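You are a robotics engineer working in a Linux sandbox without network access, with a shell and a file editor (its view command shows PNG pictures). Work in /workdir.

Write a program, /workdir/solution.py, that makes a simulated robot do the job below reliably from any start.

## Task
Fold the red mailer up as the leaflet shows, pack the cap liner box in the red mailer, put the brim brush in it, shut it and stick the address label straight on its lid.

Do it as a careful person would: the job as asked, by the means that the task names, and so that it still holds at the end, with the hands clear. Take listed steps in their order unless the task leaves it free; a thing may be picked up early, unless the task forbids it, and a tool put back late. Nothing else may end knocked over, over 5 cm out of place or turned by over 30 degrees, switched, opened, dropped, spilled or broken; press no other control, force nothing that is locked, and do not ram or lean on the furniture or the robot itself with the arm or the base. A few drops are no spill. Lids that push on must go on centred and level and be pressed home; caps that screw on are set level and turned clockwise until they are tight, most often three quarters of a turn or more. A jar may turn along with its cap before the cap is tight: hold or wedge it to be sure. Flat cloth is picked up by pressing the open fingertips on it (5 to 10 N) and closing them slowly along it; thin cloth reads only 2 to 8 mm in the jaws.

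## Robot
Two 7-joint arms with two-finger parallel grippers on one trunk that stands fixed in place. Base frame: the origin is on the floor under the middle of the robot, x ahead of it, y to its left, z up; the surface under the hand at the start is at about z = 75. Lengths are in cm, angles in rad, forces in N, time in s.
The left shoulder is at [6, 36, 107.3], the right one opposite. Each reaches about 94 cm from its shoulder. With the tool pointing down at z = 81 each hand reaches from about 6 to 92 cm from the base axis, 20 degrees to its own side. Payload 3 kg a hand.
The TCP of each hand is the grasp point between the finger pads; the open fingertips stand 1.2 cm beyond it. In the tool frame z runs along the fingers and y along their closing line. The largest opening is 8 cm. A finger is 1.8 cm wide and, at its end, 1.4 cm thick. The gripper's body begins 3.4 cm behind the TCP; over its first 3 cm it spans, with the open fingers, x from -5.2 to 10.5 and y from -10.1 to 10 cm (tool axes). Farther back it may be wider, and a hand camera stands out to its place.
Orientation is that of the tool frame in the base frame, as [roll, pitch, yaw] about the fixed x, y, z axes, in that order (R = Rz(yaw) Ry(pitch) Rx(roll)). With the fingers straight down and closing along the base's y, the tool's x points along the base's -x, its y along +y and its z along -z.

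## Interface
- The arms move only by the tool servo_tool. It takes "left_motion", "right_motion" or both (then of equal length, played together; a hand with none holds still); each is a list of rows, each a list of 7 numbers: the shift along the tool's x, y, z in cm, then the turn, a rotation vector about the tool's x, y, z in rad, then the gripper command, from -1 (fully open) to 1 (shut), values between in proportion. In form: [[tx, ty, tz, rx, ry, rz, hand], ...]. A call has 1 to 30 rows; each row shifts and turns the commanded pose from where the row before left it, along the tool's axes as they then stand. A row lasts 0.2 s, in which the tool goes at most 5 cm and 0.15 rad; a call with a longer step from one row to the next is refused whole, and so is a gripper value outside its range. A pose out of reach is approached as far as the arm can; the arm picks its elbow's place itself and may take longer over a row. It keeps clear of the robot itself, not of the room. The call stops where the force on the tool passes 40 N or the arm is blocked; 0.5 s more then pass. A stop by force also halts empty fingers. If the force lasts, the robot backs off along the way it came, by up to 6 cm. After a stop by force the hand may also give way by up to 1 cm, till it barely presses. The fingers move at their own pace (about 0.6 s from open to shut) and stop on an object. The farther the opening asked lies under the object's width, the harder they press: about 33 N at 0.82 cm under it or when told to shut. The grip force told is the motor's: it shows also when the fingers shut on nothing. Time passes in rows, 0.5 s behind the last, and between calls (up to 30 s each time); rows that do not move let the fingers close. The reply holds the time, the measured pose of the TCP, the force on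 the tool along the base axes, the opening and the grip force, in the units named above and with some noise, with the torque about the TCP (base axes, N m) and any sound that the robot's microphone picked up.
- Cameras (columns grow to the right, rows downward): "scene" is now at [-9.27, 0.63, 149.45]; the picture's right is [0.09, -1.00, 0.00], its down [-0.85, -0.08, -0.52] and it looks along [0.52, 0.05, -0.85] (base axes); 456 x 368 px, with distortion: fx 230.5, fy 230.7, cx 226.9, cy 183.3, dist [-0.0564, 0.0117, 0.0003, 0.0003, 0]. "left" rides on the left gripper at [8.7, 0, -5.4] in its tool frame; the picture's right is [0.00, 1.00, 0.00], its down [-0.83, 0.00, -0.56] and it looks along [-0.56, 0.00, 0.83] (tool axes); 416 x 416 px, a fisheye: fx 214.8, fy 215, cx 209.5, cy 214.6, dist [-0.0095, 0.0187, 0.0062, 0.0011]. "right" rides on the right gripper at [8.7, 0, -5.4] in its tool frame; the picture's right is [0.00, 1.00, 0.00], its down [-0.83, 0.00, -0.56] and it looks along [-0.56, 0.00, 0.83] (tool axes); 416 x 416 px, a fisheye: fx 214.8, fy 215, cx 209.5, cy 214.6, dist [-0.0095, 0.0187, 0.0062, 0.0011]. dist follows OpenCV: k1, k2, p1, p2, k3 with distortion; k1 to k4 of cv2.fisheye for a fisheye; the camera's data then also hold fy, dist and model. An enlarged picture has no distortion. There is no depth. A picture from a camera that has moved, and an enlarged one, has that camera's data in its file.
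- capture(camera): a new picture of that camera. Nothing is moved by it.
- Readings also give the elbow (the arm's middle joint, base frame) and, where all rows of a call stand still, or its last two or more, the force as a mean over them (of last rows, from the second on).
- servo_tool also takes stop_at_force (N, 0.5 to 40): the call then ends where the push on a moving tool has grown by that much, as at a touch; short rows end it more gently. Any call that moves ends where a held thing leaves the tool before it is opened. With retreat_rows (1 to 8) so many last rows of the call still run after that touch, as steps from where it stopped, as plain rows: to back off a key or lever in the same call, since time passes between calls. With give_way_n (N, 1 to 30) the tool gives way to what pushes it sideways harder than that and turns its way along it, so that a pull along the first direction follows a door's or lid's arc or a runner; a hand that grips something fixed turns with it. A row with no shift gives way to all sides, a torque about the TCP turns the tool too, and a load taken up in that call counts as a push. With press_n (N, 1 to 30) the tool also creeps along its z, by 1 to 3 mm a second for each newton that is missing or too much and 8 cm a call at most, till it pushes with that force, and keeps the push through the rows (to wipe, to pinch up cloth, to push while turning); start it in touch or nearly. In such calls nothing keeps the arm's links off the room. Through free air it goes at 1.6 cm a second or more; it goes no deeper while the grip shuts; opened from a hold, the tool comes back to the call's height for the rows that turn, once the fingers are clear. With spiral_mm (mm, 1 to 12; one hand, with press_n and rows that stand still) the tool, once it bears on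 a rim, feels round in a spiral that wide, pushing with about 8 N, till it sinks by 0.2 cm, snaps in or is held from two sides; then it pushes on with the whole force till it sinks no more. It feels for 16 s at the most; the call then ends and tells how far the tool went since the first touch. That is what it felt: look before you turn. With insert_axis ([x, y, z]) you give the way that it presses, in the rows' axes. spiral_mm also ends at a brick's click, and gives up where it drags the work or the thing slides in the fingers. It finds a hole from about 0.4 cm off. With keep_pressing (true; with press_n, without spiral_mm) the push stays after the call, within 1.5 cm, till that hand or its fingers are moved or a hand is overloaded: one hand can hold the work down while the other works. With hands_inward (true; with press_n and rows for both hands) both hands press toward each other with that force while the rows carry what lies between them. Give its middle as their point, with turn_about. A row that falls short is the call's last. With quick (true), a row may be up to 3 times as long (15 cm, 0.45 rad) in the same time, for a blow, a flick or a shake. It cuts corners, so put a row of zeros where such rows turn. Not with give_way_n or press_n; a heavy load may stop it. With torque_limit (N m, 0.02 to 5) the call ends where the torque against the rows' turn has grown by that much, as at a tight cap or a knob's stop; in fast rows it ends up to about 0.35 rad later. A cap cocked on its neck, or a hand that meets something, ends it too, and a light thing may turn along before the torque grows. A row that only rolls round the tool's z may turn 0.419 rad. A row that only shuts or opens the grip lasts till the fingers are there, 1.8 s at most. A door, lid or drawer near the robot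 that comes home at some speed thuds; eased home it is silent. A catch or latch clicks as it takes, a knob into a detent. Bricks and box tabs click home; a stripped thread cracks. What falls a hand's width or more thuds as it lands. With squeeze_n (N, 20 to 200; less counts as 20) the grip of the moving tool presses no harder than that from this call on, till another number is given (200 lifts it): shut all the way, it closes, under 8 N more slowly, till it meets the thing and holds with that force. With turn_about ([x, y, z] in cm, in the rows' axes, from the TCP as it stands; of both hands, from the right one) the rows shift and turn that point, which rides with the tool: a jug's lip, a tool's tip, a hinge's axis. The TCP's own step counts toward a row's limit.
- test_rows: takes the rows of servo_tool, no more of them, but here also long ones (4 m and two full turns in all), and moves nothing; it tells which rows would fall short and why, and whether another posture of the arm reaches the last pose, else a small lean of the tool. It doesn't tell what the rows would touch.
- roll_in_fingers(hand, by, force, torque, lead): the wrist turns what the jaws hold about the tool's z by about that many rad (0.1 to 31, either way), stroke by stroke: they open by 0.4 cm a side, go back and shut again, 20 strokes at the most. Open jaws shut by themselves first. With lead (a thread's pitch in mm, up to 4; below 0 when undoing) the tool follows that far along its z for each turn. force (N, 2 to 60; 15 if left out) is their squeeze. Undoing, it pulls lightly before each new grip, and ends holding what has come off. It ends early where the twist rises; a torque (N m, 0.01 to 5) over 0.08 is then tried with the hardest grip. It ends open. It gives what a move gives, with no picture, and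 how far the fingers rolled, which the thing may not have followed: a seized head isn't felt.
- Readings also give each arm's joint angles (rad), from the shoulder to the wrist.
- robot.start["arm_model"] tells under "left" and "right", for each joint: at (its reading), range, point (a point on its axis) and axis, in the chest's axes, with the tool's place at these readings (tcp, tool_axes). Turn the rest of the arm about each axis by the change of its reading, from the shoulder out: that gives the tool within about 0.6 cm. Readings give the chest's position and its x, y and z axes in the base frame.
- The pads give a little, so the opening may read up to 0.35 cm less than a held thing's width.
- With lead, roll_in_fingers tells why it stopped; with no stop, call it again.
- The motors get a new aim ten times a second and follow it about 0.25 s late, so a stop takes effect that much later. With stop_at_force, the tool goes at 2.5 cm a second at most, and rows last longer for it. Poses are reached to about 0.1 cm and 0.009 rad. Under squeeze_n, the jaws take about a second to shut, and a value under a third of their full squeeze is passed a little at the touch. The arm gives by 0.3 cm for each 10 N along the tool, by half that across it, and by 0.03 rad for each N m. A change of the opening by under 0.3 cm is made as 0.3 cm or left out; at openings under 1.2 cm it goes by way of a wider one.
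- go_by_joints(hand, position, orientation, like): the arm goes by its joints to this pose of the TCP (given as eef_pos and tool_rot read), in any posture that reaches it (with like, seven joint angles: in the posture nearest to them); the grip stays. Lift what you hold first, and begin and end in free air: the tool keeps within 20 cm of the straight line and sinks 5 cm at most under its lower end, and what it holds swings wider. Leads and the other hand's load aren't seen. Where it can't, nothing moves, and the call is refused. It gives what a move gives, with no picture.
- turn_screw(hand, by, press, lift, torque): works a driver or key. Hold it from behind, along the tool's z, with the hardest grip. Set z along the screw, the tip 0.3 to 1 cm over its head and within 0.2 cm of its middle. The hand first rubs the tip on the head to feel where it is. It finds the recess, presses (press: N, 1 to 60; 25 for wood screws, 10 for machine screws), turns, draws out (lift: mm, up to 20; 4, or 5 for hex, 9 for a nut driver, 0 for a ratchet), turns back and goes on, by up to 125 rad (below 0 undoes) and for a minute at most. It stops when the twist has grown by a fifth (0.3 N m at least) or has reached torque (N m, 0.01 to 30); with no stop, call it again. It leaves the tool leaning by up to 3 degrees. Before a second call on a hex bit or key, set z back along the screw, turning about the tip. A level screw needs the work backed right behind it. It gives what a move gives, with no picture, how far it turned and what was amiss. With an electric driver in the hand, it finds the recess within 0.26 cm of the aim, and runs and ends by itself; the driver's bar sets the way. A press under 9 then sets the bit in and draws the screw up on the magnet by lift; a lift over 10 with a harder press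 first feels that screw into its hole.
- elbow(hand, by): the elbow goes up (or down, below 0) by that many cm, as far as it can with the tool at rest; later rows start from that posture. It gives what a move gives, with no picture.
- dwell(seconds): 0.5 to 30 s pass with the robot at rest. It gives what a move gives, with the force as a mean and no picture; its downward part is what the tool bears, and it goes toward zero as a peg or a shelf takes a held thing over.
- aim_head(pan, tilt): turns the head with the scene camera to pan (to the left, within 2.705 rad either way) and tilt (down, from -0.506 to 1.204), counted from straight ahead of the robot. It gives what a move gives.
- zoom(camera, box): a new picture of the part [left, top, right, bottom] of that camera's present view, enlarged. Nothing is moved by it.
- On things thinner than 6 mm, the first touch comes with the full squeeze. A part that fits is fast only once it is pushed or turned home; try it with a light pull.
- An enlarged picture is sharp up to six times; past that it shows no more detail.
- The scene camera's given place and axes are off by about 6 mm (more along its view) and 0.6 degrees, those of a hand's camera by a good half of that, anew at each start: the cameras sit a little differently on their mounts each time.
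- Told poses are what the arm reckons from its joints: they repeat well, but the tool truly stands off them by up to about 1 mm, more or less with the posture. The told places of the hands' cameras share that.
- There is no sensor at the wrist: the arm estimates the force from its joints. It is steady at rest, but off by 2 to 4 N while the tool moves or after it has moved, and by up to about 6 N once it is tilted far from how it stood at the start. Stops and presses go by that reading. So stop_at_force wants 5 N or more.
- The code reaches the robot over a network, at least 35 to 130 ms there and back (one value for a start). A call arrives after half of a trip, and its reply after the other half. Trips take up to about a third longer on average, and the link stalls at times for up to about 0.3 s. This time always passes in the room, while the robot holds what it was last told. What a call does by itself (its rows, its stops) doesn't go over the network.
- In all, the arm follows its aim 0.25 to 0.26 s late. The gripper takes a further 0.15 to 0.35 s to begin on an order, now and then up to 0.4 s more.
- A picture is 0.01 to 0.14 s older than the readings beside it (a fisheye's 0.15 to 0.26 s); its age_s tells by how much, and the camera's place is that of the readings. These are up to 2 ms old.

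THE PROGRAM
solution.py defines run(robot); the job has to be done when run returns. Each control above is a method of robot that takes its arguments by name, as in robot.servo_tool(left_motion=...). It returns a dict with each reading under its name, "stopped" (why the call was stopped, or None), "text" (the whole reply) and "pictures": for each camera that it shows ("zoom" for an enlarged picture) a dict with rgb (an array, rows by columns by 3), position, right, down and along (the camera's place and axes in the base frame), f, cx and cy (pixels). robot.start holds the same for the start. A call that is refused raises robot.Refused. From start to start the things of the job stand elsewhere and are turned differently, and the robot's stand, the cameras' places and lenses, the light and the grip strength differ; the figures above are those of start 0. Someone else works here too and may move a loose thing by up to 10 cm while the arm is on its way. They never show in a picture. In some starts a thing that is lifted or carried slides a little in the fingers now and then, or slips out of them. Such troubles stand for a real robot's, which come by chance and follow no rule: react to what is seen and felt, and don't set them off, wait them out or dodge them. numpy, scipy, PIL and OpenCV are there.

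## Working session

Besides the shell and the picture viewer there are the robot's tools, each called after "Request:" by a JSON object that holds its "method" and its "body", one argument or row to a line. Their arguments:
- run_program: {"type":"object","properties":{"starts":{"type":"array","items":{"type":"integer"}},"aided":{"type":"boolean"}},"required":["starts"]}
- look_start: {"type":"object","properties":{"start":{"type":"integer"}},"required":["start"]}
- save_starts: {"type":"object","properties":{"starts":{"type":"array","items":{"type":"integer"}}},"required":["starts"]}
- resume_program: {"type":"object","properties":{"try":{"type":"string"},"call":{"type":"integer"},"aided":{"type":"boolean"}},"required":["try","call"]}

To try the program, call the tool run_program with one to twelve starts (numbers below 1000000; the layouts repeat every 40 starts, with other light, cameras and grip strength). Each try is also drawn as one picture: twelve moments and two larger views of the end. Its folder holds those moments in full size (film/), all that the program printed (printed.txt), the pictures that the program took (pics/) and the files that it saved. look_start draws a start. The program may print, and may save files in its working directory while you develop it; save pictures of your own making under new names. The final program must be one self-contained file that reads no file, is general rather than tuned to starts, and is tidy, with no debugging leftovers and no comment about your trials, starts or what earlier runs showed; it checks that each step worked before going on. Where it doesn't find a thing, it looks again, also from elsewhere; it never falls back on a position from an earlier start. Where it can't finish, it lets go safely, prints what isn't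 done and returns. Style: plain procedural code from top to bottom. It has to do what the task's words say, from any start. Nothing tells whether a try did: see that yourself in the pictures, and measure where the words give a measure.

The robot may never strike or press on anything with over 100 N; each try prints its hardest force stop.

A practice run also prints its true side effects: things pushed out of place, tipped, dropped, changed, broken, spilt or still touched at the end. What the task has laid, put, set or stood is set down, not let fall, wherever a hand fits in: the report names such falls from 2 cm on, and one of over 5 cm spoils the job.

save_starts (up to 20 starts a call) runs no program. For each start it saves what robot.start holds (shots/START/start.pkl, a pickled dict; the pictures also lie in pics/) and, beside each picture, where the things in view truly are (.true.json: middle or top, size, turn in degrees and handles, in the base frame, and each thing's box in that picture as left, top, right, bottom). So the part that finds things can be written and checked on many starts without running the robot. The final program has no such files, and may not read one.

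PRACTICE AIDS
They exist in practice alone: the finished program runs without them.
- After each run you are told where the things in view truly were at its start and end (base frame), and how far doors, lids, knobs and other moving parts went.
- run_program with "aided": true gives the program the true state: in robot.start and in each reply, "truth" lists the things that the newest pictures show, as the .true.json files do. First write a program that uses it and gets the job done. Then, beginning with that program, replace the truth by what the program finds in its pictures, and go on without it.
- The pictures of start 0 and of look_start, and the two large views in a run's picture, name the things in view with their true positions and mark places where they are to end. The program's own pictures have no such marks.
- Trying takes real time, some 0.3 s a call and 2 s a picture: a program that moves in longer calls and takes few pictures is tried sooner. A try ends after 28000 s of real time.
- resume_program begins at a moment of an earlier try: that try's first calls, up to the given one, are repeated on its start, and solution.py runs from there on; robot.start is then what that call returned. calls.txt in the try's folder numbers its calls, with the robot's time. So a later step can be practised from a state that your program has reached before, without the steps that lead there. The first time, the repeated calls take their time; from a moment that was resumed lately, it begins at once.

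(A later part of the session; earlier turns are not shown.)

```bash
            last=f; f=f.f_back
        k=(f.f_code.co_name+'.'+last.f_code.co_name,kind)
        if k not in s.rep or val<s.rep[k][0]: s.rep[k]=(round(val,1),what,f.f_lineno)
    def servo_tool(s,left_motion=None,right_motion=None,**kw):
        M={'left':left_motion,'right':right_motion}; n=len(left_motion or right_motion); S=s.g['S']
        for i in range(n):
            for h,m in M.items():
                if m:
                    r=m[i]; assert np.linalg.norm(r[:3])<=5 and np.linalg.norm(r[3:6])<=0.15
                    s.T[h]=s.T[h]@geo.pose(r[:3],geo.Rot.from_rotvec(r[3:6]).as_matrix()); s.w[h]=(1-r[6])*4
                    s.q[h],e=geo.ik(h,s.T[h],s.q[h],25); e=e[0]+20*e[1]
                    if e>0.15: s.put('MISS'+h[0].upper(),-e,'q'+''.join(str(j+1) for j,(q,(a,b)) in enumerate(zip(s.q[h],geo.AM[h]['range'])) if min(q-a,b-q)<0.02))
                    elif s.q[h][3]<0.75: s.put('far'+h[0].upper(),s.q[h][3],'')
            s.t+=0.2
            if i%2 and i<n-1: continue
            sp={h:geo.spheres(h,s.q[h],s.w[h]) for h in s.H}
            d=geo.apart(sp['left'],sp['right'])
            if d[0]<(2.5 if d[1]>3 else 0.5): s.put('near',d[0],d[1:])
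            for h in s.H:
                if not M[h]: continue
                for name,(F,size) in s.obs.items():
                    if name in ('liner','brush') and (s.g['gap'](S[name],F)[0]>3 or sys._getframe(3).f_code.co_name=='pack' or sys._getframe(2).f_code.co_name=='pack'): continue
                    b=sp[h] if name not in ('table','label','board') else sp[h][sp[h][:,4]>0]
                    o=np.abs((b[:,:3]-F[:3,3])@F[:3,:3])-np.array(size)/2; dd=np.linalg.norm(o.clip(0),axis=1)-b[:,3]; k=dd.argmin()
                    if dd[k]<0.6: s.put(h[0].upper()+':'+name,dd[k],int(b[k,4]))
        s.t+=0.6
        return s.reply()
    def dwell(s,seconds): s.t+=seconds; return s.reply()
def setup(n,patch=None):
    g=load('a_core.py','c_fold.py','d_pack.py'); S=g['S']; D=Dry(n,g); T=things(n); level=g['level']; pose=g['pose']
    g['SIZE']={'liner':(10.5,4.5,1.7),'brush':(9,3.2,1.8),'label':(6,8.5,0)}
    for k in ('log','say','heard','look','look_at'): g[k]=lambda *a,**k:None
    def survey():
        m=T['red mailer']; S['mailer']=level(*m['centre'][:2],m['yaw']); r=LAY[n]; S['edge']=E=r[2]; B=level(r[3],r[4],r[5])
        c=g['apply'](B,[[i*7.5,j*16.5,0] for i in (-1,1) for j in (-1,1)])[:,:2]; c=c[np.argsort(-c[:,1])[:2]]; c=c[np.argsort(c[:,0])]
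        S['board']=bl=float(max(np.interp([E+1,E+19],c[:,0],c[:,1])))
        for k,name in (('liner','cap liner box'),('brush','brim brush'),('label','address label')): t=T[name]; S[k]=level(*t['centre'][:2],t['yaw'],np.mean(t['foot_top_z']) if k=='label' else t['foot_top_z'][1])
        S['fold']={k:0 for k in ('front','back','lid','tuck')}
        D.obs={'table':(pose([E+50,0,74]),(100,300,2)),'board':(B@pose([0,0,.4]),(15,33,.8)),'feeder':(S['label']@pose([0,4,-3.75]),(12,11.8,7.5)),'label':(S['label'],(6,8.5,.1)),
          'liner':(S['liner']@pose([0,0,-.85]),(10.5,4.5,1.7)),'brush':(S['brush']@pose([0,0,-.9]),(9,3.2,1.8)),'cap':(pose([E+39,bl+63,80.4]),(40,24,10.8)),'leaflet':(pose([E+54,bl+15,90]),(20,40,30))}
        g['park']('left','right') if 0 else None
    g['survey']=survey
    if patch: patch(g)
    return g,D
def one(n,patch=None):
    g,D=setup(n,patch)
    try: g['run'](D)
    except g['Setback'] as e: D.rep['end','setback']=(0,str(e),0)
    return f"{n} E{g['S']['edge']:.0f} bl{g['S']['board']:.0f} t{D.t:.0f}: "+' | '.join(f"{k[0]} {k[1]} {v[0]} {v[1]}" for k,v in D.rep.items())
if __name__=='__main__':
    from multiprocessing import Pool
    for s in Pool(2).imap(one,[int(a) for a in sys.argv[1:]] or range(40)): print(s)
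E
export OMP_NUM_THREADS=1 OPENBLAS_NUM_THREADS=1; time python3 dry.py 3 12 11 28
```

```text
3 E35 bl-2 t468: slide_to_edge.move L:leaflet -2.1 1 | swing_base.go near 2.2 (5, 3) | crease_front.go near -2.2 (5, 4) | crease_back.go L:leaflet -2.1 2 | crease_back.go near -2.7 (5, 4) | fold_ears.travel near 1.2 (5, 3) | fold_ears.go near 0.9 (5, 4) | raise_side.travel L:cap 0.1 1 | raise_side.move L:cap 0.1 1 | raise_side.go L:cap 0.1 1 | nudge_back.go L:cap -0.0 1 | roll_side.travel L:cap 0.1 1 | roll_side.go L:cap 0.1 1 | roll_side.go near -2.0 (5, 4) | latch_side.go near -1.9 (5, 4) | latch_side.jaws near -1.7 (5, 4) | crease_wing.travel L:cap 0.4 1 | crease_wing.go L:cap -0.6 1 | pack.jaws L:liner -0.6 0 | pack.jaws L:brush -0.7 0 | shut_lid.travel L:leaflet -2.2 3 | shut_lid.go L:leaflet -1.7 1 | take_label.go MISSR -23.1 q6 | take_label.go R:table -0.5 1 | take_label.go R:board -1.3 1 | take_label.go R:feeder -0.7 0 | take_label.jaws MISSR -7.3 q26 | take_label.jaws R:table -0.5 1 | take_label.jaws R:board -1.3 1 | take_label.jaws R:feeder -0.3 0 | stick_label.go MISSR -10.6 q26
12 E40 bl-12 t466: lift_front.travel near 1.7 (5, 2) | swing_base.go near 2.1 (5, 3) | crease_front.go near -0.4 (1, 5) | crease_back.go L:leaflet -0.3 2 | crease_back.go near -3.1 (5, 5) | fold_ears.go near 0.7 (5, 4) | roll_side.go near 0.3 (5, 4) | latch_side.go near 0.0 (5, 4) | latch_side.jaws near 0.3 (5, 4) | crease_wing.travel L:cap 0.4 1 | crease_wing.go L:cap -0.2 1 | pack.go MISSL -1.4 q12 | pack.jaws MISSL -1.4 q12 | pack.jaws L:liner -0.3 0 | pack.jaws R:brush -0.7 0 | take_label.go MISSR -11.5 q36 | take_label.jaws MISSR -9.7 q36 | stick_label.go MISSR -4.4 q36 | stick_label.park MISSR -15.7 q56
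11 E50 bl4 t473: slide_to_edge.move near 2.3 (5, 4) | lift_front.travel near 1.5 (5, 1) | swing_base.go near -2.7 (5, 4) | swing_base.lift_off near -0.7 (5, 4) | crease_front.go near -0.3 (1, 2) | crease_back.go near -0.4 (1, 2) | fold_ears.go near 2.4 (5, 3) | pinch_tuck.go farR 0.7  | pinch_tuck.jaws farR 0.7  | prepare_lid.let_go farR 0.7  | prepare_lid.park farR 0.7  | pack.jaws L:liner -0.6 0 | pack.jaws L:brush -0.7 0
28 E35 bl-20 t462: lift_front.travel near 1.8 (5, 1) | crease_front.go near -1.6 (1, 5) | crease_back.go L:leaflet -2.1 2 | crease_back.go near -0.4 (1, 2) | fold_ears.go L:cap -0.8 5 | fold_ears.go near 2.1 (5, 5) | raise_side.travel L:cap 0.1 1 | raise_side.move L:cap 0.1 1 | raise_side.go L:cap 0.1 1 | nudge_back.go L:cap -0.0 1 | roll_side.travel L:cap 0.1 1 | roll_side.go L:cap 0.1 1 | crease_wing.travel L:cap 0.4 1 | crease_wing.go L:cap -0.6 1 | pack.jaws R:liner -0.6 0 | pack.jaws R:brush -0.7 0 | shut_lid.travel L:leaflet -2.2 3 | shut_lid.go L:leaflet -1.7 1
real	0m8.878s
user	0m15.954s
sys	0m0.136s
```

```bash
cd /workdir; ls -la . src dev; wc -l src/*.py; cat src/a_core.py
```

```text
.:
total 2760
drwxr-xr-x  9 agent agent    4096 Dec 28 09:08 .
drwxr-xr-x 22 root  root     4096 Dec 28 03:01 ..
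drwxr-xr-x  2 agent agent    4096 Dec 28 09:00 __pycache__
-rwxr-xr-x  1 agent agent     134 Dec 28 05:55 callat
drwxr-xr-x  2 agent agent    4096 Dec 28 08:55 dev
-rwxr-xr-x  1 agent agent     238 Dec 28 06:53 last
-rwxr-xr-x  1 agent agent     194 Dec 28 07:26 lastn
-rwxr-xr-x  1 agent agent      72 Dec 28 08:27 lq
-rw-r--r--  1 agent agent 2523341 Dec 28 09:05 m.png
drwxr-xr-x  2 agent agent    4096 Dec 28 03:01 pics
drwxr-xr-x 74 agent agent    4096 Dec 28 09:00 runs
drwxr-xr-x 42 agent agent    4096 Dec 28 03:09 shots
-rw-r--r--  1 agent agent  205349 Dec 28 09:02 shots.jpg
-rw-r--r--  1 agent agent   34769 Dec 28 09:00 solution.py
drwxr-xr-x  2 agent agent    4096 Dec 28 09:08 src
drwxr-xr-x  3 agent agent    4096 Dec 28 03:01 start0

dev:
total 7268
drwxr-xr-x 2 agent agent    4096 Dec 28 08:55 .
drwxr-xr-x 9 agent agent    4096 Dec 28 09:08 ..
-rwxr-xr-x 1 agent agent     224 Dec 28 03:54 dr
-rw-r--r-- 1 agent agent    2497 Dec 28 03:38 dry.py
-rw-r--r-- 1 agent agent    1428 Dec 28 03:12 e1.py
-rw-r--r-- 1 agent agent    1894 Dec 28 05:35 e10.py
-rw-r--r-- 1 agent agent     111 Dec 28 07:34 e11.py
-rw-r--r-- 1 agent agent    1064 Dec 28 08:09 e12.py
-rw-r--r-- 1 agent agent     940 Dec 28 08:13 e13.py
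-rw-r--r-- 1 agent agent     390 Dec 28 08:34 e14.py
-rw-r--r-- 1 agent agent     214 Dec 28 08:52 e15.py
-rw-r--r-- 1 agent agent     107 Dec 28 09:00 e16.py
-rw-r--r-- 1 agent agent     977 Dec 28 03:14 e2.py
-rw-r--r-- 1 agent agent    1402 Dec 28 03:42 e3.py
-rw-r--r-- 1 agent agent     973 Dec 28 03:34 e4.py
-rw-r--r-- 1 agent agent    1292 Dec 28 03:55 e5.py
-rw-r--r-- 1 agent agent    1124 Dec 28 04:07 e6.py
-rw-r--r-- 1 agent agent     519 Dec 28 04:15 e7.py
-rw-r--r-- 1 agent agent     563 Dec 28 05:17 e8.py
-rw-r--r-- 1 agent agent    1090 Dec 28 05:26 e9.py
-rw-r--r-- 1 agent agent    2577 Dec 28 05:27 geo.py
-rw-r--r-- 1 agent agent    6654 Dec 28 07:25 lay.pkl
-rw-r--r-- 1 agent agent     871 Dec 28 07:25 lay.py
-rw-r--r-- 1 agent agent 2499929 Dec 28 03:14 lay0.png
-rw-r--r-- 1 agent agent 2527674 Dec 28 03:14 lay1.png
-rw-r--r-- 1 agent agent    2094 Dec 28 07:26 laytab.py
-rw-r--r-- 1 agent agent   11604 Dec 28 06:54 lib.py
-rwxr-xr-x 1 agent agent     100 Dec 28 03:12 mk
-rw-r--r-- 1 agent agent 2175390 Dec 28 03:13 ortho.png
-rw-r--r-- 1 agent agent     463 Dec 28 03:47 reach.py
-rw-r--r-- 1 agent agent   22881 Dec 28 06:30 s1.py
-rw-r--r-- 1 agent agent   13736 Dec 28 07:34 s2.py
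-rw-r--r-- 1 agent agent    6108 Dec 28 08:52 s3.py
-rw-r--r-- 1 agent agent    3214 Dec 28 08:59 s4.py
-rw-r--r-- 1 agent agent   12388 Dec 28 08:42 sim.py
-rw-r--r-- 1 agent agent    1446 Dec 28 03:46 survey.py
-rw-r--r-- 1 agent agent     580 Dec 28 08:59 t1.py
-rw-r--r-- 1 agent agent     770 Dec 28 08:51 t2.py
-rw-r--r-- 1 agent agent     984 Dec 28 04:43 t3.py
-rwxr-xr-x 1 agent agent     100 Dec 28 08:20 tq
-rwxr-xr-x 1 agent agent     123 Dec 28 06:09 ts
-rw-r--r-- 1 agent agent     817 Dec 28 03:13 v1.py
-rw-r--r-- 1 agent agent     795 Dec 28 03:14 v2.py
-rw-r--r-- 1 agent agent     780 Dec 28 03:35 v3.py

src:
total 56
drwxr-xr-x 2 agent agent  4096 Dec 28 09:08 .
drwxr-xr-x 9 agent agent  4096 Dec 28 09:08 ..
-rw-r--r-- 1 agent agent  7235 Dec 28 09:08 a_core.py
-rw-r--r-- 1 agent agent 20693 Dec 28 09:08 c_fold.py
-rw-r--r-- 1 agent agent  6336 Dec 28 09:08 d_pack.py
-rw-r--r-- 1 agent agent  4910 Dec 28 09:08 dry.py
  224 src/a_core.py
  496 src/c_fold.py
  141 src/d_pack.py
   72 src/dry.py
  933 total
"""Fold the red mailer, pack the liner box and the brush, shut it and label it.

Lengths are in cm and angles in degrees unless they go to the robot. The mailer's
frame lies on the table under the middle of its base: x to the right as seen from
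its front wall, y toward its lid, z up.
"""
import re

import cv2
import numpy as np
from scipy.spatial.transform import Rotation

TABLE = 75.0
HANDS = ("left", "right")
SIGN = {"left": -1, "right": 1}
OTHER = {"left": "right", "right": "left"}
SHOULDER = {"left": np.array([6.0, 36.0]), "right": np.array([6.0, -36.0])}
DOWN = (0, 0, -1)

S = {}  # the robot, the state of its hands and what is known about the scene


class Setback(Exception):
    """A step went wrong, and may be tried again from a fresh look."""


class Unfinished(Exception):
    """The job cannot be carried on."""


# ---------------------------------------------------------------- geometry

def sind(a):
    return np.sin(np.radians(a))


def cosd(a):
    return np.cos(np.radians(a))


def unit(v):
    return np.asarray(v, float) / np.linalg.norm(v)


def spin(axis, angle):
    return Rotation.from_rotvec(unit(axis) * np.radians(angle)).as_matrix()


def pose(place, axes=np.eye(3)):
    T = np.eye(4)
    T[:3, :3], T[:3, 3] = axes, place
    return T


def level(x, y, yaw, z=TABLE):
    return pose([x, y, z], spin([0, 0, 1], yaw))


def yaw_of(T):
    return np.degrees(np.arctan2(T[1, 0], T[0, 0]))


def apply(T, points):
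    return np.asarray(points, float) @ T[:3, :3].T + T[:3, 3]


def between(A, B, share):
    twist = Rotation.from_matrix(A[:3, :3].T @ B[:3, :3]).as_rotvec()
    return pose(A[:3, 3] + share * (B[:3, 3] - A[:3, 3]),
                A[:3, :3] @ Rotation.from_rotvec(share * twist).as_matrix())


def gap(A, B):
    """Distance (cm) and turn (rad) between two poses."""
    return (np.linalg.norm(A[:3, 3] - B[:3, 3]),
            Rotation.from_matrix(A[:3, :3].T @ B[:3, :3]).magnitude())


def tool(tips, along, closing, frame=None):
    """Tool pose from the fingertips' place, the fingers' direction and their closing line.

    All are given in the mailer's frame unless another is named. The hand's camera
    comes to lie on the side of closing x along.
    """
    z = unit(along)
    x = unit(np.cross(closing, z))
    T = pose(np.asarray(tips, float) - 1.2 * z, np.column_stack([x, np.cross(z, x), z]))
    return (S["mailer"] if frame is None else frame) @ T


def raised(T, height):
    return pose([0, 0, height]) @ T


def shifted(T, offset):
    """T moved along the mailer's axes."""
    return pose(S["mailer"][:3, :3] @ offset) @ T


def drawn_back(T, length):
    return T @ pose([0, 0, -length])


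def leaned(T, angle):
    """T turned about the fingertips so that the wrist goes toward the camera's side."""
    return T @ pose([0, 0, 1.2], spin([0, 1, 0], -angle)) @ pose([0, 0, -1.2])


# ---------------------------------------------------------------- moving the hands

def read(reply):
    for hand in HANDS:
        axes = Rotation.from_euler("xyz", reply[hand + "_tool_rot"]).as_matrix()
        S["at"][hand] = pose(reply[hand + "_eef_pos"], axes)
        S["force"][hand] = np.array(reply[hand + "_wrist_force"], float)
        S["width"][hand] = reply[hand + "_width"]
    S["last"] = reply  #dev
    return reply["text"]


def aim(hand):
    return S["aim"][hand]


def wait(seconds):
    read(S["robot"].dwell(seconds=seconds))


def into_rows(ways, step, turn):
    """Cuts the hands' ways into equally many (pose, opening) rows."""
    last = {hand: (aim(hand), S["opening"][hand]) for hand in ways}
    rows = {hand: [] for hand in ways}
    for i in range(max(map(len, ways.values()))):
        goal = {}
        for hand, way in ways.items():
            point = way[min(i, len(way) - 1)]
            goal[hand] = point if isinstance(point, tuple) else (point, last[hand][1])
        size = max(max(np.divide(gap(last[hand][0], goal[hand][0]), (step, turn))) for hand in ways)
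        count = max(1, int(np.ceil(size - 1e-6)))
        for hand in ways:
            (A, a), (B, b) = last[hand], goal[hand]
            rows[hand] += [(between(A, B, k / count), a + (b - a) * k / count) for k in range(1, count + 1)]
        last = goal
    return rows


def move(ways, step=4.0, turn=0.145, **options):
    """Takes each hand named along its list of poses or (pose, opening) pairs.

    step and turn are the most it does in one row. Returns the robot's words.
    """
    words, stops = "", 0
    while True:
        rows = into_rows(ways, step, turn)
        motions = {}
        for hand in rows:
            motions[hand + "_motion"] = []
            for T, opening in rows[hand][:30]:
                D = np.linalg.inv(aim(hand)) @ T
                grip = np.clip(1 - opening / 4, -1, 1)
                row = [*D[:3, 3], *Rotation.from_matrix(D[:3, :3]).as_rotvec(), grip]
                motions[hand + "_motion"].append([float(v) for v in row])
                S["aim"][hand], S["opening"][hand] = T, opening
        reply = S["robot"].servo_tool(**motions, **options)
        words += read(reply)
        heard(reply)  #dev
        missed = False
        for hand in rows:
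            off, askew = gap(S["at"][hand], aim(hand))
            load = np.linalg.norm(S["force"][hand])
            give = 0.09 * load if load > 4 else 0.03 * load
            short = any(key.startswith(hand + " hand") for key in reply)
            if reply["stopped"] or short or off > 0.15 + give or askew > 0.02 + 0.004 * load:
                if not reply["stopped"]: say(f"  drift {hand} {off:.2f} {askew:.3f} f{load:.0f} t={reply['time']}")  #dev
                S["aim"][hand] = S["at"][hand]
            missed |= short and (off > 1 + give or askew > 0.1)
        done = 30
        if reply["stopped"]:
            stops += 1
            row = re.search(r"row (\d+)", reply["stopped"])
            done = int(row.group(1)) - 1 if row else 0
        if stops > 1 or missed:
            raise Setback("a hand could not go its way")
        ways = {hand: rows[hand][done:] for hand in rows}
        if not any(ways.values()):
            return words


def go(hand, *way, **options):
    return move({hand: list(way)}, **options)


def jaws(hand, opening, rows=1, **options):
    go(hand, *[(aim(hand), opening)] * rows, **options)


def travel(hand, T, opening, lift=3.0):
    """Up, over and down to T; a long turn goes with the camera toward the robot."""
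    A = aim(hand)
    height = max(A[2, 3], T[2, 3]) + lift
    way = [raised(A, height - A[2, 3]), raised(T, height - T[2, 3]), T]
    if gap(A, T)[1] > 1.9:
        way.insert(1, tool([*(A[:2, 3] + T[:2, 3]) / 2, height - 1.2], DOWN, [0, 1, 0], np.eye(4)))
    go(hand, *[(P, opening) for P in way], step=4.5)


def lift_off(hand, height):
    go(hand, *[raised(aim(hand), z) for z in (0.4, 0.9, 1.8, height)], step=3)


def let_go(hand, opening=3.0):
    jaws(hand, opening)
    go(hand, drawn_back(aim(hand), 5), step=3)


def parked(hand, y=-5, z=21):
    """Beside the mailer and above it, with the camera looking in at it."""
    s = SIGN[hand]
    return tool([19 * s, y, z], DOWN, [0, -s, 0])


def park(*hands):
    move({hand: [raised(aim(hand), 4), parked(hand)] for hand in hands})
```

```bash
cd /workdir; cat src/c_fold.py
```

```text
# ---------------------------------------------------------------- the flat blank

def spot(name):
    """Where the mailer stands for a stage: near the table's edge and clear of the board."""
    edge, board = S["edge"], S["board"]
    far = np.interp(np.hypot(edge - 6, board + 36), [44, 58], [0, 1])  # how hard it is for the right hand to reach
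    return level(*{
        "flat": (edge + 7.5, board + 24, -90),
        "swing": (max(edge + 7.5 - 5.5 * far, 44), board + 24, -90 - 32 * far),
        "crease": (max(edge + 6.5, 44), board + 26, -90 + 20 * np.interp(edge, [38, 46], [0, 1])),
        "right": (max(edge + 6.5, 46), board + 32, -90),
        "left": (max(edge + 6.5, 52), board + 19, -90),
        "erect": (max(edge + 6.5, 50), board + 27, -90),
    }[name])


def in_corner(hand, frame, midway, corner):
    """Shut fingers standing on the table in a corner of the blank's outline, camera outward."""
    outward = midway[:3, :3].T @ [0, -SIGN[hand], 0]
    k = int(abs(outward[1]) > abs(outward[0]))
    camera = np.eye(3)[k] * np.sign(outward[k])
    half = np.array([1.3, 1.75] if k == 0 else [1.75, 1.3])
    return tool([*(corner + np.sign(corner) * half), 0.1], DOWN, np.cross(DOWN, camera), frame)


def plan_slide(goal):
    """The best ways for two hands that cage the blank and take it toward goal."""
    start, plans = S["mailer"], []
    pairs = (((-12.55, 5.07), (12.55, -5.07)), ((12.55, 5.07), (-12.55, -5.07)),
             ((-7.2, 19.9), (12.55, -5.07)), ((7.2, 19.9), (-12.55, -5.07)))
    for share in (1, 0.7, 0.5, 0.35, 0.2):
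        end = pose(goal[:3, 3], between(start, goal, share)[:3, :3])
        frames = [between(start, end, u) for u in np.linspace(0, 1, 7)]
        for corners in pairs + tuple(pair[::-1] for pair in pairs):
            ways = {hand: [in_corner(hand, F, frames[3], np.array(corner)) for F in frames]
                    for hand, corner in zip(HANDS, corners)}
            reach = max(np.linalg.norm(T[:2, 3] - SHOULDER[hand]) for hand in HANDS for T in ways[hand])
            apart = min(L[1, 3] - R[1, 3] for L, R in zip(*ways.values()))
            body = np.vstack([apply(T, [[11.5, 0, 0], [0, 10.5, 0], [0, -10.5, 0]]) for T in ways["left"]])
            astray = np.minimum(body[:, 0] - S["edge"] - 16, body[:, 1] - S["board"] - 47).max()
            score = (share - 0.2 * max(astray, 0) - 0.5 * max(reach - 77, 0) - 0.1 * max(12 - apart, 0)
                     + 0.001 * (apart - reach) - 0.03 * (max(y for _, y in corners) > 10))
            plans.append((score, ways, end))
    return max(plans, key=lambda plan: plan[0])[1:]


def slide_to_edge():
    """Slides the blank till its front wall stands out over the table's edge."""
    goal = spot("flat")
    for _ in range(8):
        off, askew = gap(S["mailer"], goal)
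        log("at", [])  #dev
        if abs(S["mailer"][0, 3] - goal[0, 3]) < 0.9 and off < 1.6 and askew < 0.1:
            return
        ways, end = plan_slide(goal)
        move({hand: [(raised(aim(hand), 1), 0), raised(ways[hand][0], 14)] for hand in HANDS})
        before = S["mailer"]
        look()
        if gap(before, S["mailer"])[0] < 0.5:
            move({hand: [raised(ways[hand][0], z) for z in (6, 1.5, 0.7, 0.35, 0.15, 0)] for hand in HANDS})
            move(ways, step=1.2, turn=0.08)
            S["mailer"] = end
            move({hand: [raised(aim(hand), z) for z in (1, 16)] for hand in HANDS})
            look()
    raise Setback("the blank does not slide into place")


def hold_down(hand, x, y, lean, opening, depth):
    """Presses the fingertips on a flat panel, the wrist leaning outward."""
    s = SIGN[hand]
    T = tool([x, y, 0.3 + 0.75 * sind(lean)], [-s * sind(lean), 0, -cosd(lean)], [0, -s, 0])
    travel(hand, raised(T, 0.6), opening)
    go(hand, raised(T, -depth), step=0.3)
    log("hold", [hand])  #dev


def on_front(hand, angle, radius, tilt=None, off=0.0):
    """Fingertips astride the front wall, radius from its hinge, camera outward."""
    s = SIGN[hand]
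    tilt = 90 - angle if tilt is None else tilt
    across = np.array([0, cosd(tilt), sind(tilt)])
    tips = np.array([5.5 * s, -4.9 - radius * cosd(angle), 0.15 + radius * sind(angle)])
    return tool(tips + off * across, [0, sind(tilt), -cosd(tilt)], -s * across)


def check_card_held(hand):
    if not 0.12 < S["width"][hand] < 0.6:
        raise Setback("the card is not in the fingers")


def lift_front():
    """Turns the overhanging front wall up with the lower finger and pinches it."""
    def under(angle):
        opening = np.interp(angle, [0, 30, 60], [5.6, 3.6, 1.6])
        T = on_front("right", angle, 6.1, 30, opening / 2 - 0.15)
        return drawn_back(T, -np.interp(angle, [30, 60], [2.0, 2.5])), opening

    hold_down("left", -6, 4.3, 17, 8, 0.7)
    outside = shifted(under(0)[0], [0, -2.5, 0])
    travel("right", outside, 5.6, 0)
    go("right", under(-3), step=2)
    go("right", *map(under, range(0, 66, 5)), step=1)
    go("right", (on_front("right", 62, 3.6), 1.6))
    jaws("right", 0, 2)
    log("pinch", ["right"])  #dev
    check_card_held("right")
    S["fold"]["front"] = 62
    lift_off("left", 3)


def carry(hand, goal):
    """Moves the mailer by the wall that the hand holds."""
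    T = goal @ np.linalg.inv(S["mailer"]) @ aim(hand)
    if max(np.divide(gap(S["mailer"], goal), (1.0, 0.05))) > 1:
        go(hand, raised(aim(hand), 0.8), raised(T, 0.8), T, step=1.5, turn=0.08)
        S["mailer"] = goal
    log("carried", [hand])  #dev
    check_card_held(hand)


def swing_base():
    """Creases the back hinge by swinging the base over the lid, which is held down."""
    def swung(angle):
        hinge = S["mailer"] @ pose([0, 4.9, 0.15])
        turn = hinge @ pose([0, 0, 0], spin([1, 0, 0], -angle)) @ np.linalg.inv(hinge)
        return turn @ on_front("right", max(62 - angle, 20), 3.6)

    go("left", raised(aim("left"), 5))
    carry("right", spot("swing"))
    hold_down("left", -10, 16.2, 20, 1.5, 0.65)
    go("right", *map(swung, [*np.linspace(0, 104, 13), 104, *np.linspace(104, 57, 6)]), step=1.5)
    log("swung")  #dev
    lift_off("left", 3)
    go("left", shifted(aim("left"), [-5, 0, 16]), parked("left", 8, 25))
    go("right", *map(swung, np.linspace(57, 0, 7)), step=1.5)
    go("right", *[on_front("right", a, 3.6) for a in (62, 75, 90, 100, 108, 100, 90, 75, 62)], step=1.5)
    S["fold"].update(front=58, back=50)
    carry("right", spot("crease"))
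    let_go("right")
    park("right", "left")


def post(y, z, side, lean=0.0, x=1.5):
    """Open fingers side by side along x, their leading edge at (y, z), the camera trailing."""
    along = np.array([0, -side * sind(lean), -cosd(lean)])
    camera = np.array([0, side * cosd(lean), -sind(lean)])
    return tool(np.array([x, y, z]) + 0.85 * camera, along, np.cross(along, camera))


def post_on_wall(angle, radius, side, lean=0.0):
    """The post against the outside of the front (side -1) or back (side 1) wall."""
    give = np.interp(angle, [100, 140], [0, 0.15])
    return post(side * (4.9 + radius * cosd(angle) + 0.15 * sind(angle)),
                0.15 + radius * sind(angle) - 0.15 * cosd(angle) - give, side, lean)


def crease_front(top):
    way = [post(-11, 3.6, -1), post(-8, 4.4, -1), post(-6, 5.5, -1)]
    way += [post_on_wall(a, np.interp(a, [90, 130], [5.5, 5]), -1) for a in np.linspace(90, top, 10)]
    go("left", (shifted(way[0], [-8, -1, 12]), 7), raised(way[0], 6), way[0])
    go("left", *way, step=1)
    log("F")  #dev
    wait(6)
    go("left", *way[:2:-1], post(-8, 5.5, -1), post(-8, 14, -1, 0, -6), step=1.5)
    go("left", parked("left", 0))
    S["fold"]["front"] = 85


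def crease_back(top):
    """Pushes the lid over to the front from behind, then presses the back wall itself."""
    def arc(angle, radius=18.5):
        lean = np.interp(angle, [20, 60, 100, 135], [12, 20, 20, 0])
        return post(4.9 + radius * cosd(angle), radius * sind(angle), 1, lean, -0.5)

    start = post(24.3, 9.3, 1, 12, -0.5)
    low = [post_on_wall(a, 5.2, 1, np.interp(a, [110, 135], [10, 0])) for a in np.linspace(112, top, 7)]
    go("left", (shifted(start, [-10, -2, 17]), 7), shifted(start, [0, 0, 8]), start)
    go("left", *map(arc, np.linspace(30, 118, 10)), step=3)
    go("left", arc(116, 12), low[0], step=2)
    go("left", *low, step=1)
    log("B")  #dev
    wait(4)
    go("left", *low[::-1], arc(108, 12), arc(100), arc(85), post(14, 18, 1, 20, -0.5), post(15, 25, 1, 5, -4), step=2)
    go("left", parked("left", 5, 25), parked("left"))
    S["fold"]["back"] = 85


def raise_front_and_back():
    slide_to_edge()
    lift_front()
    swing_base()
    look("front", "back")
    hold_down("right", 15, 0, 12, 7, 0.75)
    crease_front(149)
    crease_back(149)
    lift_off("right", 3)
    park("right")
    look("front", "back")


# ---------------------------------------------------------------- ears and side walls

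def grab_front(hand):
    """Pinches the front wall near one end and sets it upright."""
    def at(angle, radius=4.1):
        return leaned(on_front(hand, angle, radius), 20)

    angle = S["fold"]["front"]
    go(hand, (raised(at(angle, 8), 5), 3.5), at(angle, 8))
    go(hand, at(angle), step=2)
    jaws(hand, 0, 3)
    check_card_held(hand)
    go(hand, at((angle + 90) / 2), at(90), raised(at(90), -0.2), step=1)
    S["fold"]["front"] = 90
    log("grab", [hand])  #dev


def one_finger(hand, tip, lean, bearing):
    """One finger's end at tip, the wrist leaning outward, or to the front by bearing."""
    s = SIGN[hand]
    out = np.array([s * cosd(bearing), -sind(bearing), 0])
    across = np.array([s * sind(bearing), cosd(bearing), 0])
    return tool(tip + 4.7 * across, -out * sind(lean) - [0, 0, cosd(lean)], [out[1], -out[0], 0])


def fold_ears(hand, top=146):
    """Folds both ears of one side well past square, so that they spring back to it."""
    s = SIGN[hand]

    def behind(angle, end, radius, height):
        tip = [s * (8 + radius * cosd(angle) + 1.13 * sind(angle)), end * (1.13 * cosd(angle) - radius * sind(angle)), height]
        wall = S["fold"]["back" if end > 0 else "front"]
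        return spin([1, 0, 0], end * (wall - 90)) @ tip + [0, 4.9 * end, 0.15]

    def at_back_ear(angle):
        radius, height, lean, bearing = (np.interp(angle, [-12, 5, 20, 35, 50, 70, 100, 130], values) for values in (
            [3.8, 3.8, 3.8, 3.7, 3.5, 3.3, 3.3, 3.3], [4, 4, 4, 4, 3.9, 3.7, 3.4, 3.2],
            [40, 39, 36, 33, 29, 25, 22, 20], [33, 50, 62, 75, 85, 90, 90, 90]))
        return one_finger(hand, behind(angle, 1, radius, height), lean, bearing)

    angles = np.linspace(-20, top, 13)
    way = [one_finger(hand, behind(a, -1, 3.3, 3.2), 5, 90) for a in angles]
    travel(hand, shifted(way[0], [2 * s, 0, 0]), 8, 0)
    go(hand, *way, step=1.5)
    wait(4)
    go(hand, *way[-2:-6:-1], shifted(way[-6], [3 * s, 0, 1]), step=1.5)
    way = [at_back_ear(a) for a in angles]
    go(hand, shifted(way[0], [2.6 * s, -5, 1.5]), shifted(way[0], [2.6 * s, 0, 0.5]), step=3)
    go(hand, *way, step=1.5)
    wait(4)
    go(hand, *way[-2:-6:-1], shifted(way[-6], [4 * s, -1, 1]), step=1.5)
    S["fold"].update({hand + " front ear": 85, hand + " back ear": 85})
    log("ears", [hand])  #dev


def astride(hand, x, z, opening, lean=0.0, pad=1):
    """Closing across a side wall, camera to the front.

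    (x, z) is the end of the inner finger's pad, the outer one's (pad -1) or their middle (pad 0).
    """
    s = SIGN[hand]
    out = np.array([s * cosd(lean), 0, -sind(lean)])
    tips = np.array([s * x, -1.2, z]) + pad * out * opening / 2
    return tool(tips, [-s * sind(lean), 0, -cosd(lean)], -s * out), opening


def raise_side(hand, top):
    """Gets a finger under the side wall while the other hand lifts the mailer, and bends it up."""
    def under(angle):
        lean, inset = np.interp(angle, [45, 88], [40, 8]), np.interp(angle, [45, 70], [1.5, 2.2])
        return astride(hand, 8.32 + 12.75 * cosd(angle) - inset * sind(lean), 0.15 + 12.75 * sind(angle) - inset * cosd(lean),
                       np.interp(angle, [45, 88], [8, 4]), lean, -1)

    holder = OTHER[hand]
    held = aim(holder)
    travel(hand, astride(hand, 23, 4, 8, 40, -1)[0], 8)
    move({hand: [astride(hand, 23, 1.25, 8, 40, -1)], holder: [raised(held, 5.5)]}, step=1.2)
    go(hand, astride(hand, 19.9, 1.25, 8, 40, -1), step=1.5)
    go(holder, held, step=1)
    go(hand, *map(under, np.linspace(12, top, 9)), step=2)
    log("raised", [hand])  #dev
    low = 0.55 * top - 16
    go(hand, *map(under, np.linspace(top, low + 6, 5)), shifted(under(low)[0], [3 * SIGN[hand], 0, 0]), step=2.5)
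    S["fold"][hand + " outer"] = 0.55 * top - 5


def nudge_back(hand):
    """Tips the lid forward, so that the back wall springs back to upright."""
    s = SIGN[hand]

    def at(y, z, opening):
        return tool([4.5 * s, y, z], DOWN, [0, -s, 0]), opening

    go(hand, (shifted(raised(aim(hand), TABLE + 25 - aim(hand)[2, 3]), [0, 3, 0]), 8), at(10.5, 24, 8), at(10.5, 17.5, 8))
    go(hand, at(5, 18, 4), at(2, 18, 4), step=1.5)
    go(hand, at(6.5, 18, 8), at(6.5, 24, 8), parked(hand), step=3)


def roll_side(hand):
    """Pushes the side wall upright and rolls its inner half over the ears, between the jaws."""
    angle = S["fold"][hand + " outer"]
    x, z = 8.32 + 13.1 * cosd(angle), np.clip(12.7 * sind(angle) - 2.0, 1.6, 4.6)
    travel(hand, *astride(hand, max(x, 19.7) + 1.5, z, 4, 15), 0)
    go(hand, astride(hand, 19.7, z, 4, 15), astride(hand, 19, 5.3, 5, 15), astride(hand, 17.5, 7, 8, 15),
       astride(hand, 15, 8.3, 8, 10), astride(hand, 12, 9, 8, 5), astride(hand, 9, 9.3, 8), astride(hand, 7, 9, 8), step=1.5)
    go(hand, astride(hand, 5.5, 8.2, 8), astride(hand, 4.8, 6.5, 8), step=1)
    go(hand, astride(hand, 4.6, 5, 7), astride(hand, 5, 3.6, 5), astride(hand, 5.8, 3.2, 2.7), step=0.7)
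    S["fold"].update({hand + " " + part: 90 for part in ("outer", "top", "inner")})
    log("cage", [hand])  #dev


def latch_side(hand):
    """Squeezes the rolled wall to its thickness and presses it down till its tabs click."""
    def at(z, opening):
        return astride(hand, 7.75, z, opening, pad=0)

    clicked = False
    go(hand, at(2.5, 2.5), at(2.4, 1.3), step=0.4)
    for opening, z in ((1.02, 1.4), (0.96, 1.3), (1.06, 1.25)):
        go(hand, at(2.25, 1.6), at(2.25, 1.6))
        jaws(hand, opening, 3)
        clicked = "click" in go(hand, *[at(z, opening)] * 4, step=0.15)
        log("press", [hand])  #dev
        if clicked:
            break
        go(hand, at(2.25, opening), step=0.3)
    go(hand, at(2.2, 1.3), at(2.6, 3.5), at(9, 3.5), step=1.5)
    return clicked


def lid_frame(lid):
    """x along the lid's hinge, y along the lid, z toward its inside."""
    back = S["fold"]["back"]
    return S["mailer"] @ pose([0, 4.9 + 6.1 * cosd(back), 0.15 + 6.1 * sind(back)], spin([1, 0, 0], back + lid))


def on_tuck(hand, lid, tuck):
    s = SIGN[hand]
    out = np.array([0, cosd(tuck), sind(tuck)])
    T = tool([3.6 * s, 9.46, 0] + 3.3 * out, -out, s * np.cross([1, 0, 0], out), lid_frame(lid))
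    return leaned(T, 24)


def pinch_tuck(hand):
    T = on_tuck(hand, S["fold"]["lid"], S["fold"]["tuck"])
    go(hand, (raised(aim(hand), max(TABLE + 26 - aim(hand)[2, 3], 0)), 6), drawn_back(T, 6))
    go(hand, T, step=2)
    jaws(hand, 0, 4)
    log("tuck", [hand])  #dev
    check_card_held(hand)


def erect_sides():
    grab_front("left")
    look()
    carry("left", spot("right"))
    park("right")
    look("back")
    fold_ears("right")
    raise_side("right", 58)
    park("right")
    let_go("left")
    park("left")
    look("front", "back", "right front ear", "right back ear", "right outer")

    grab_front("right")
    look()
    carry("right", spot("left"))
    park("left")
    look("back")
    fold_ears("left")
    raise_side("left", 70)
    nudge_back("left")
    look("back", "left front ear", "left back ear", "left outer")
    roll_side("left")
    say("CLICK", latch_side("left"))  #dev
    park("left")
    carry("right", spot("erect"))
    let_go("right")
    park("right", "left")
    look("back", "lid", "right outer")

    pinch_tuck("left")
    look("right outer")
    roll_side("right")
    say("CLICK", latch_side("right"))  #dev
    park("right")
    look("back", "lid")


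# ---------------------------------------------------------------- the lid

def crease_wing(hand, top=158):
    s = SIGN[hand]
    frame = lid_frame(S["fold"]["lid"])

    def behind(angle):
        lean, dip = np.interp(angle, [30, 100], [45, 35]), np.interp(angle, [-10, 40, 150], [0, 15, 28])
        along = spin([1, 0, 0], dip) @ [-s * sind(lean), -cosd(lean), 0]
        axes = tool([0, 0, 0], along, [-1, 0, 0], np.eye(4))[:3, :3]
        normal = np.array([s * sind(angle), 0, -cosd(angle)])
        clear = 0.15 + 0.85 * abs(normal @ axes[:, 0]) + 1.3 * abs(normal @ axes[:, 1])
        return tool([s * (7.2 + 4 * cosd(angle)), 5.6, 4 * sind(angle)] + clear * normal, along, [-1, 0, 0], frame)

    way = [behind(a) for a in np.linspace(-25, top, 13)]
    travel(hand, shifted(way[0], [3 * s, 0, 3]), 0, 2)
    go(hand, *way, step=1.2)
    log("wing")  #dev
    wait(4)
    go(hand, *way[:5:-1], shifted(way[6], [4 * s, 0, 3]), step=1.5)
    S["fold"][hand + " wing"] = 90


def hold_side(force=20):
    """Lays the right fingers on the right wall's top and bears down on it."""
    T = tool([7.9, 0, 7.28], [-sind(80), 0, -cosd(80)], [0, 1, 0])
    go("right", (raised(aim("right"), max(TABLE + 18 - aim("right")[2, 3], 0)), 7),
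       tool([21, -5, 18], DOWN, [-1, 0, 0]), shifted(T, [6, 0, 5]), raised(T, 1.5))
    free, depth = S["force"]["right"][2], 0.25
    for _ in range(5):
        go("right", raised(T, -depth), step=0.3)
        load = S["force"]["right"][2] - free
        if load > force - 4:
            log("hold", ["right"])  #dev
            return
        depth += (force - load) / 70
    raise Setback("the side wall is not under the fingers")


def leave_side():
    A = aim("right")
    go("right", raised(A, 0.5), raised(A, 1.5), shifted(A, [6, 0, 7]), tool([21, -5, 18], DOWN, [-1, 0, 0]), parked("right"))


def prepare_lid():
    """Folds the wings and the tuck, and bends the lid back out of the way."""
    crease_wing("right")
    park("right")
    let_go("left", 5)
    park("left")
    look("lid", "right wing")
    pinch_tuck("right")
    crease_wing("left")
    let_go("right", 5)
    park("left", "right")
    look("lid", "left wing", "right wing")
    hold_side()
    pinch_tuck("left")
    go("left", *[on_tuck("left", -a, a) for a in (*np.linspace(0, 110, 12), *np.linspace(100, 62, 5))], step=1.5)
    S["fold"].update(lid=-59, tuck=55)
    let_go("left", 5)
    go("left", parked("left", 10, 24), parked("left"))
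    leave_side()
    look("lid", "tuck")


def shut_lid():
    """Brings the lid over with the tuck bent in between the open jaws, and presses it home."""
    def point(lid, y, z):
        return apply(np.linalg.inv(S["mailer"]) @ lid_frame(lid), [0.5, y, z])

    def tuck_face(lid, tuck, radius):
        return point(lid, 9.46 + radius * cosd(tuck) + 0.15 * sind(tuck), radius * sind(tuck) - 0.15 * cosd(tuck))

    def straddle(front_pad, tilt, opening, off=0.0):
        across = np.array([0, cosd(tilt), sind(tilt)])
        return tool(front_pad + (off + opening / 2) * across, [0, sind(tilt), -cosd(tilt)], across), opening

    def pushing(lid, tuck, radius=4.6, opening=3.0):
        return straddle(tuck_face(lid, tuck, radius), -15, opening, 1.35 if lid + tuck < 75 else 0)

    def squeezing(lid, tuck, on_lid):
        pad = tuck_face(lid, tuck, 3.25)
        span = point(lid, on_lid, -0.15) - pad
        return straddle(pad, np.degrees(np.arctan2(span[2], span[1])), np.linalg.norm(span))

    def pressing(lid, on_lid=4.7, tilt=0, opening=7.5):
        return straddle(point(lid, on_lid, -0.15), tilt, opening, -opening)

    lid, tuck = S["fold"]["lid"], S["fold"]["tuck"]
    hold_side()
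    travel("left", *pushing(lid, tuck - 25), 5)
    go("left", pushing(lid, tuck), pushing(-48, 72), pushing(-35, 82), pushing(-20, 86, 4.6, 3.5),
       pushing(-8, 86, 3.3, 5), pushing(8, 90, 3.3, 5), step=1.2)
    go("left", squeezing(22, 98, 7), squeezing(34, 108, 5.2), squeezing(45, 119, 4.4), step=0.7)
    go("left", squeezing(52, 122, 4), squeezing(58, 120, 3.8), squeezing(65, 113, 3.8), step=0.4)
    log("l65")  #dev
    go("left", pressing(67, 4, 8, 7), pressing(74, 4.7, 3), step=0.7)
    go("left", pressing(80), pressing(85), pressing(90), raised(pressing(92)[0], -0.3), step=0.25)
    log("press")  #dev
    S["fold"].update(lid=91, tuck=89)
    lift_off("left", 6)
    park("left")
    leave_side()
    look("lid")
```

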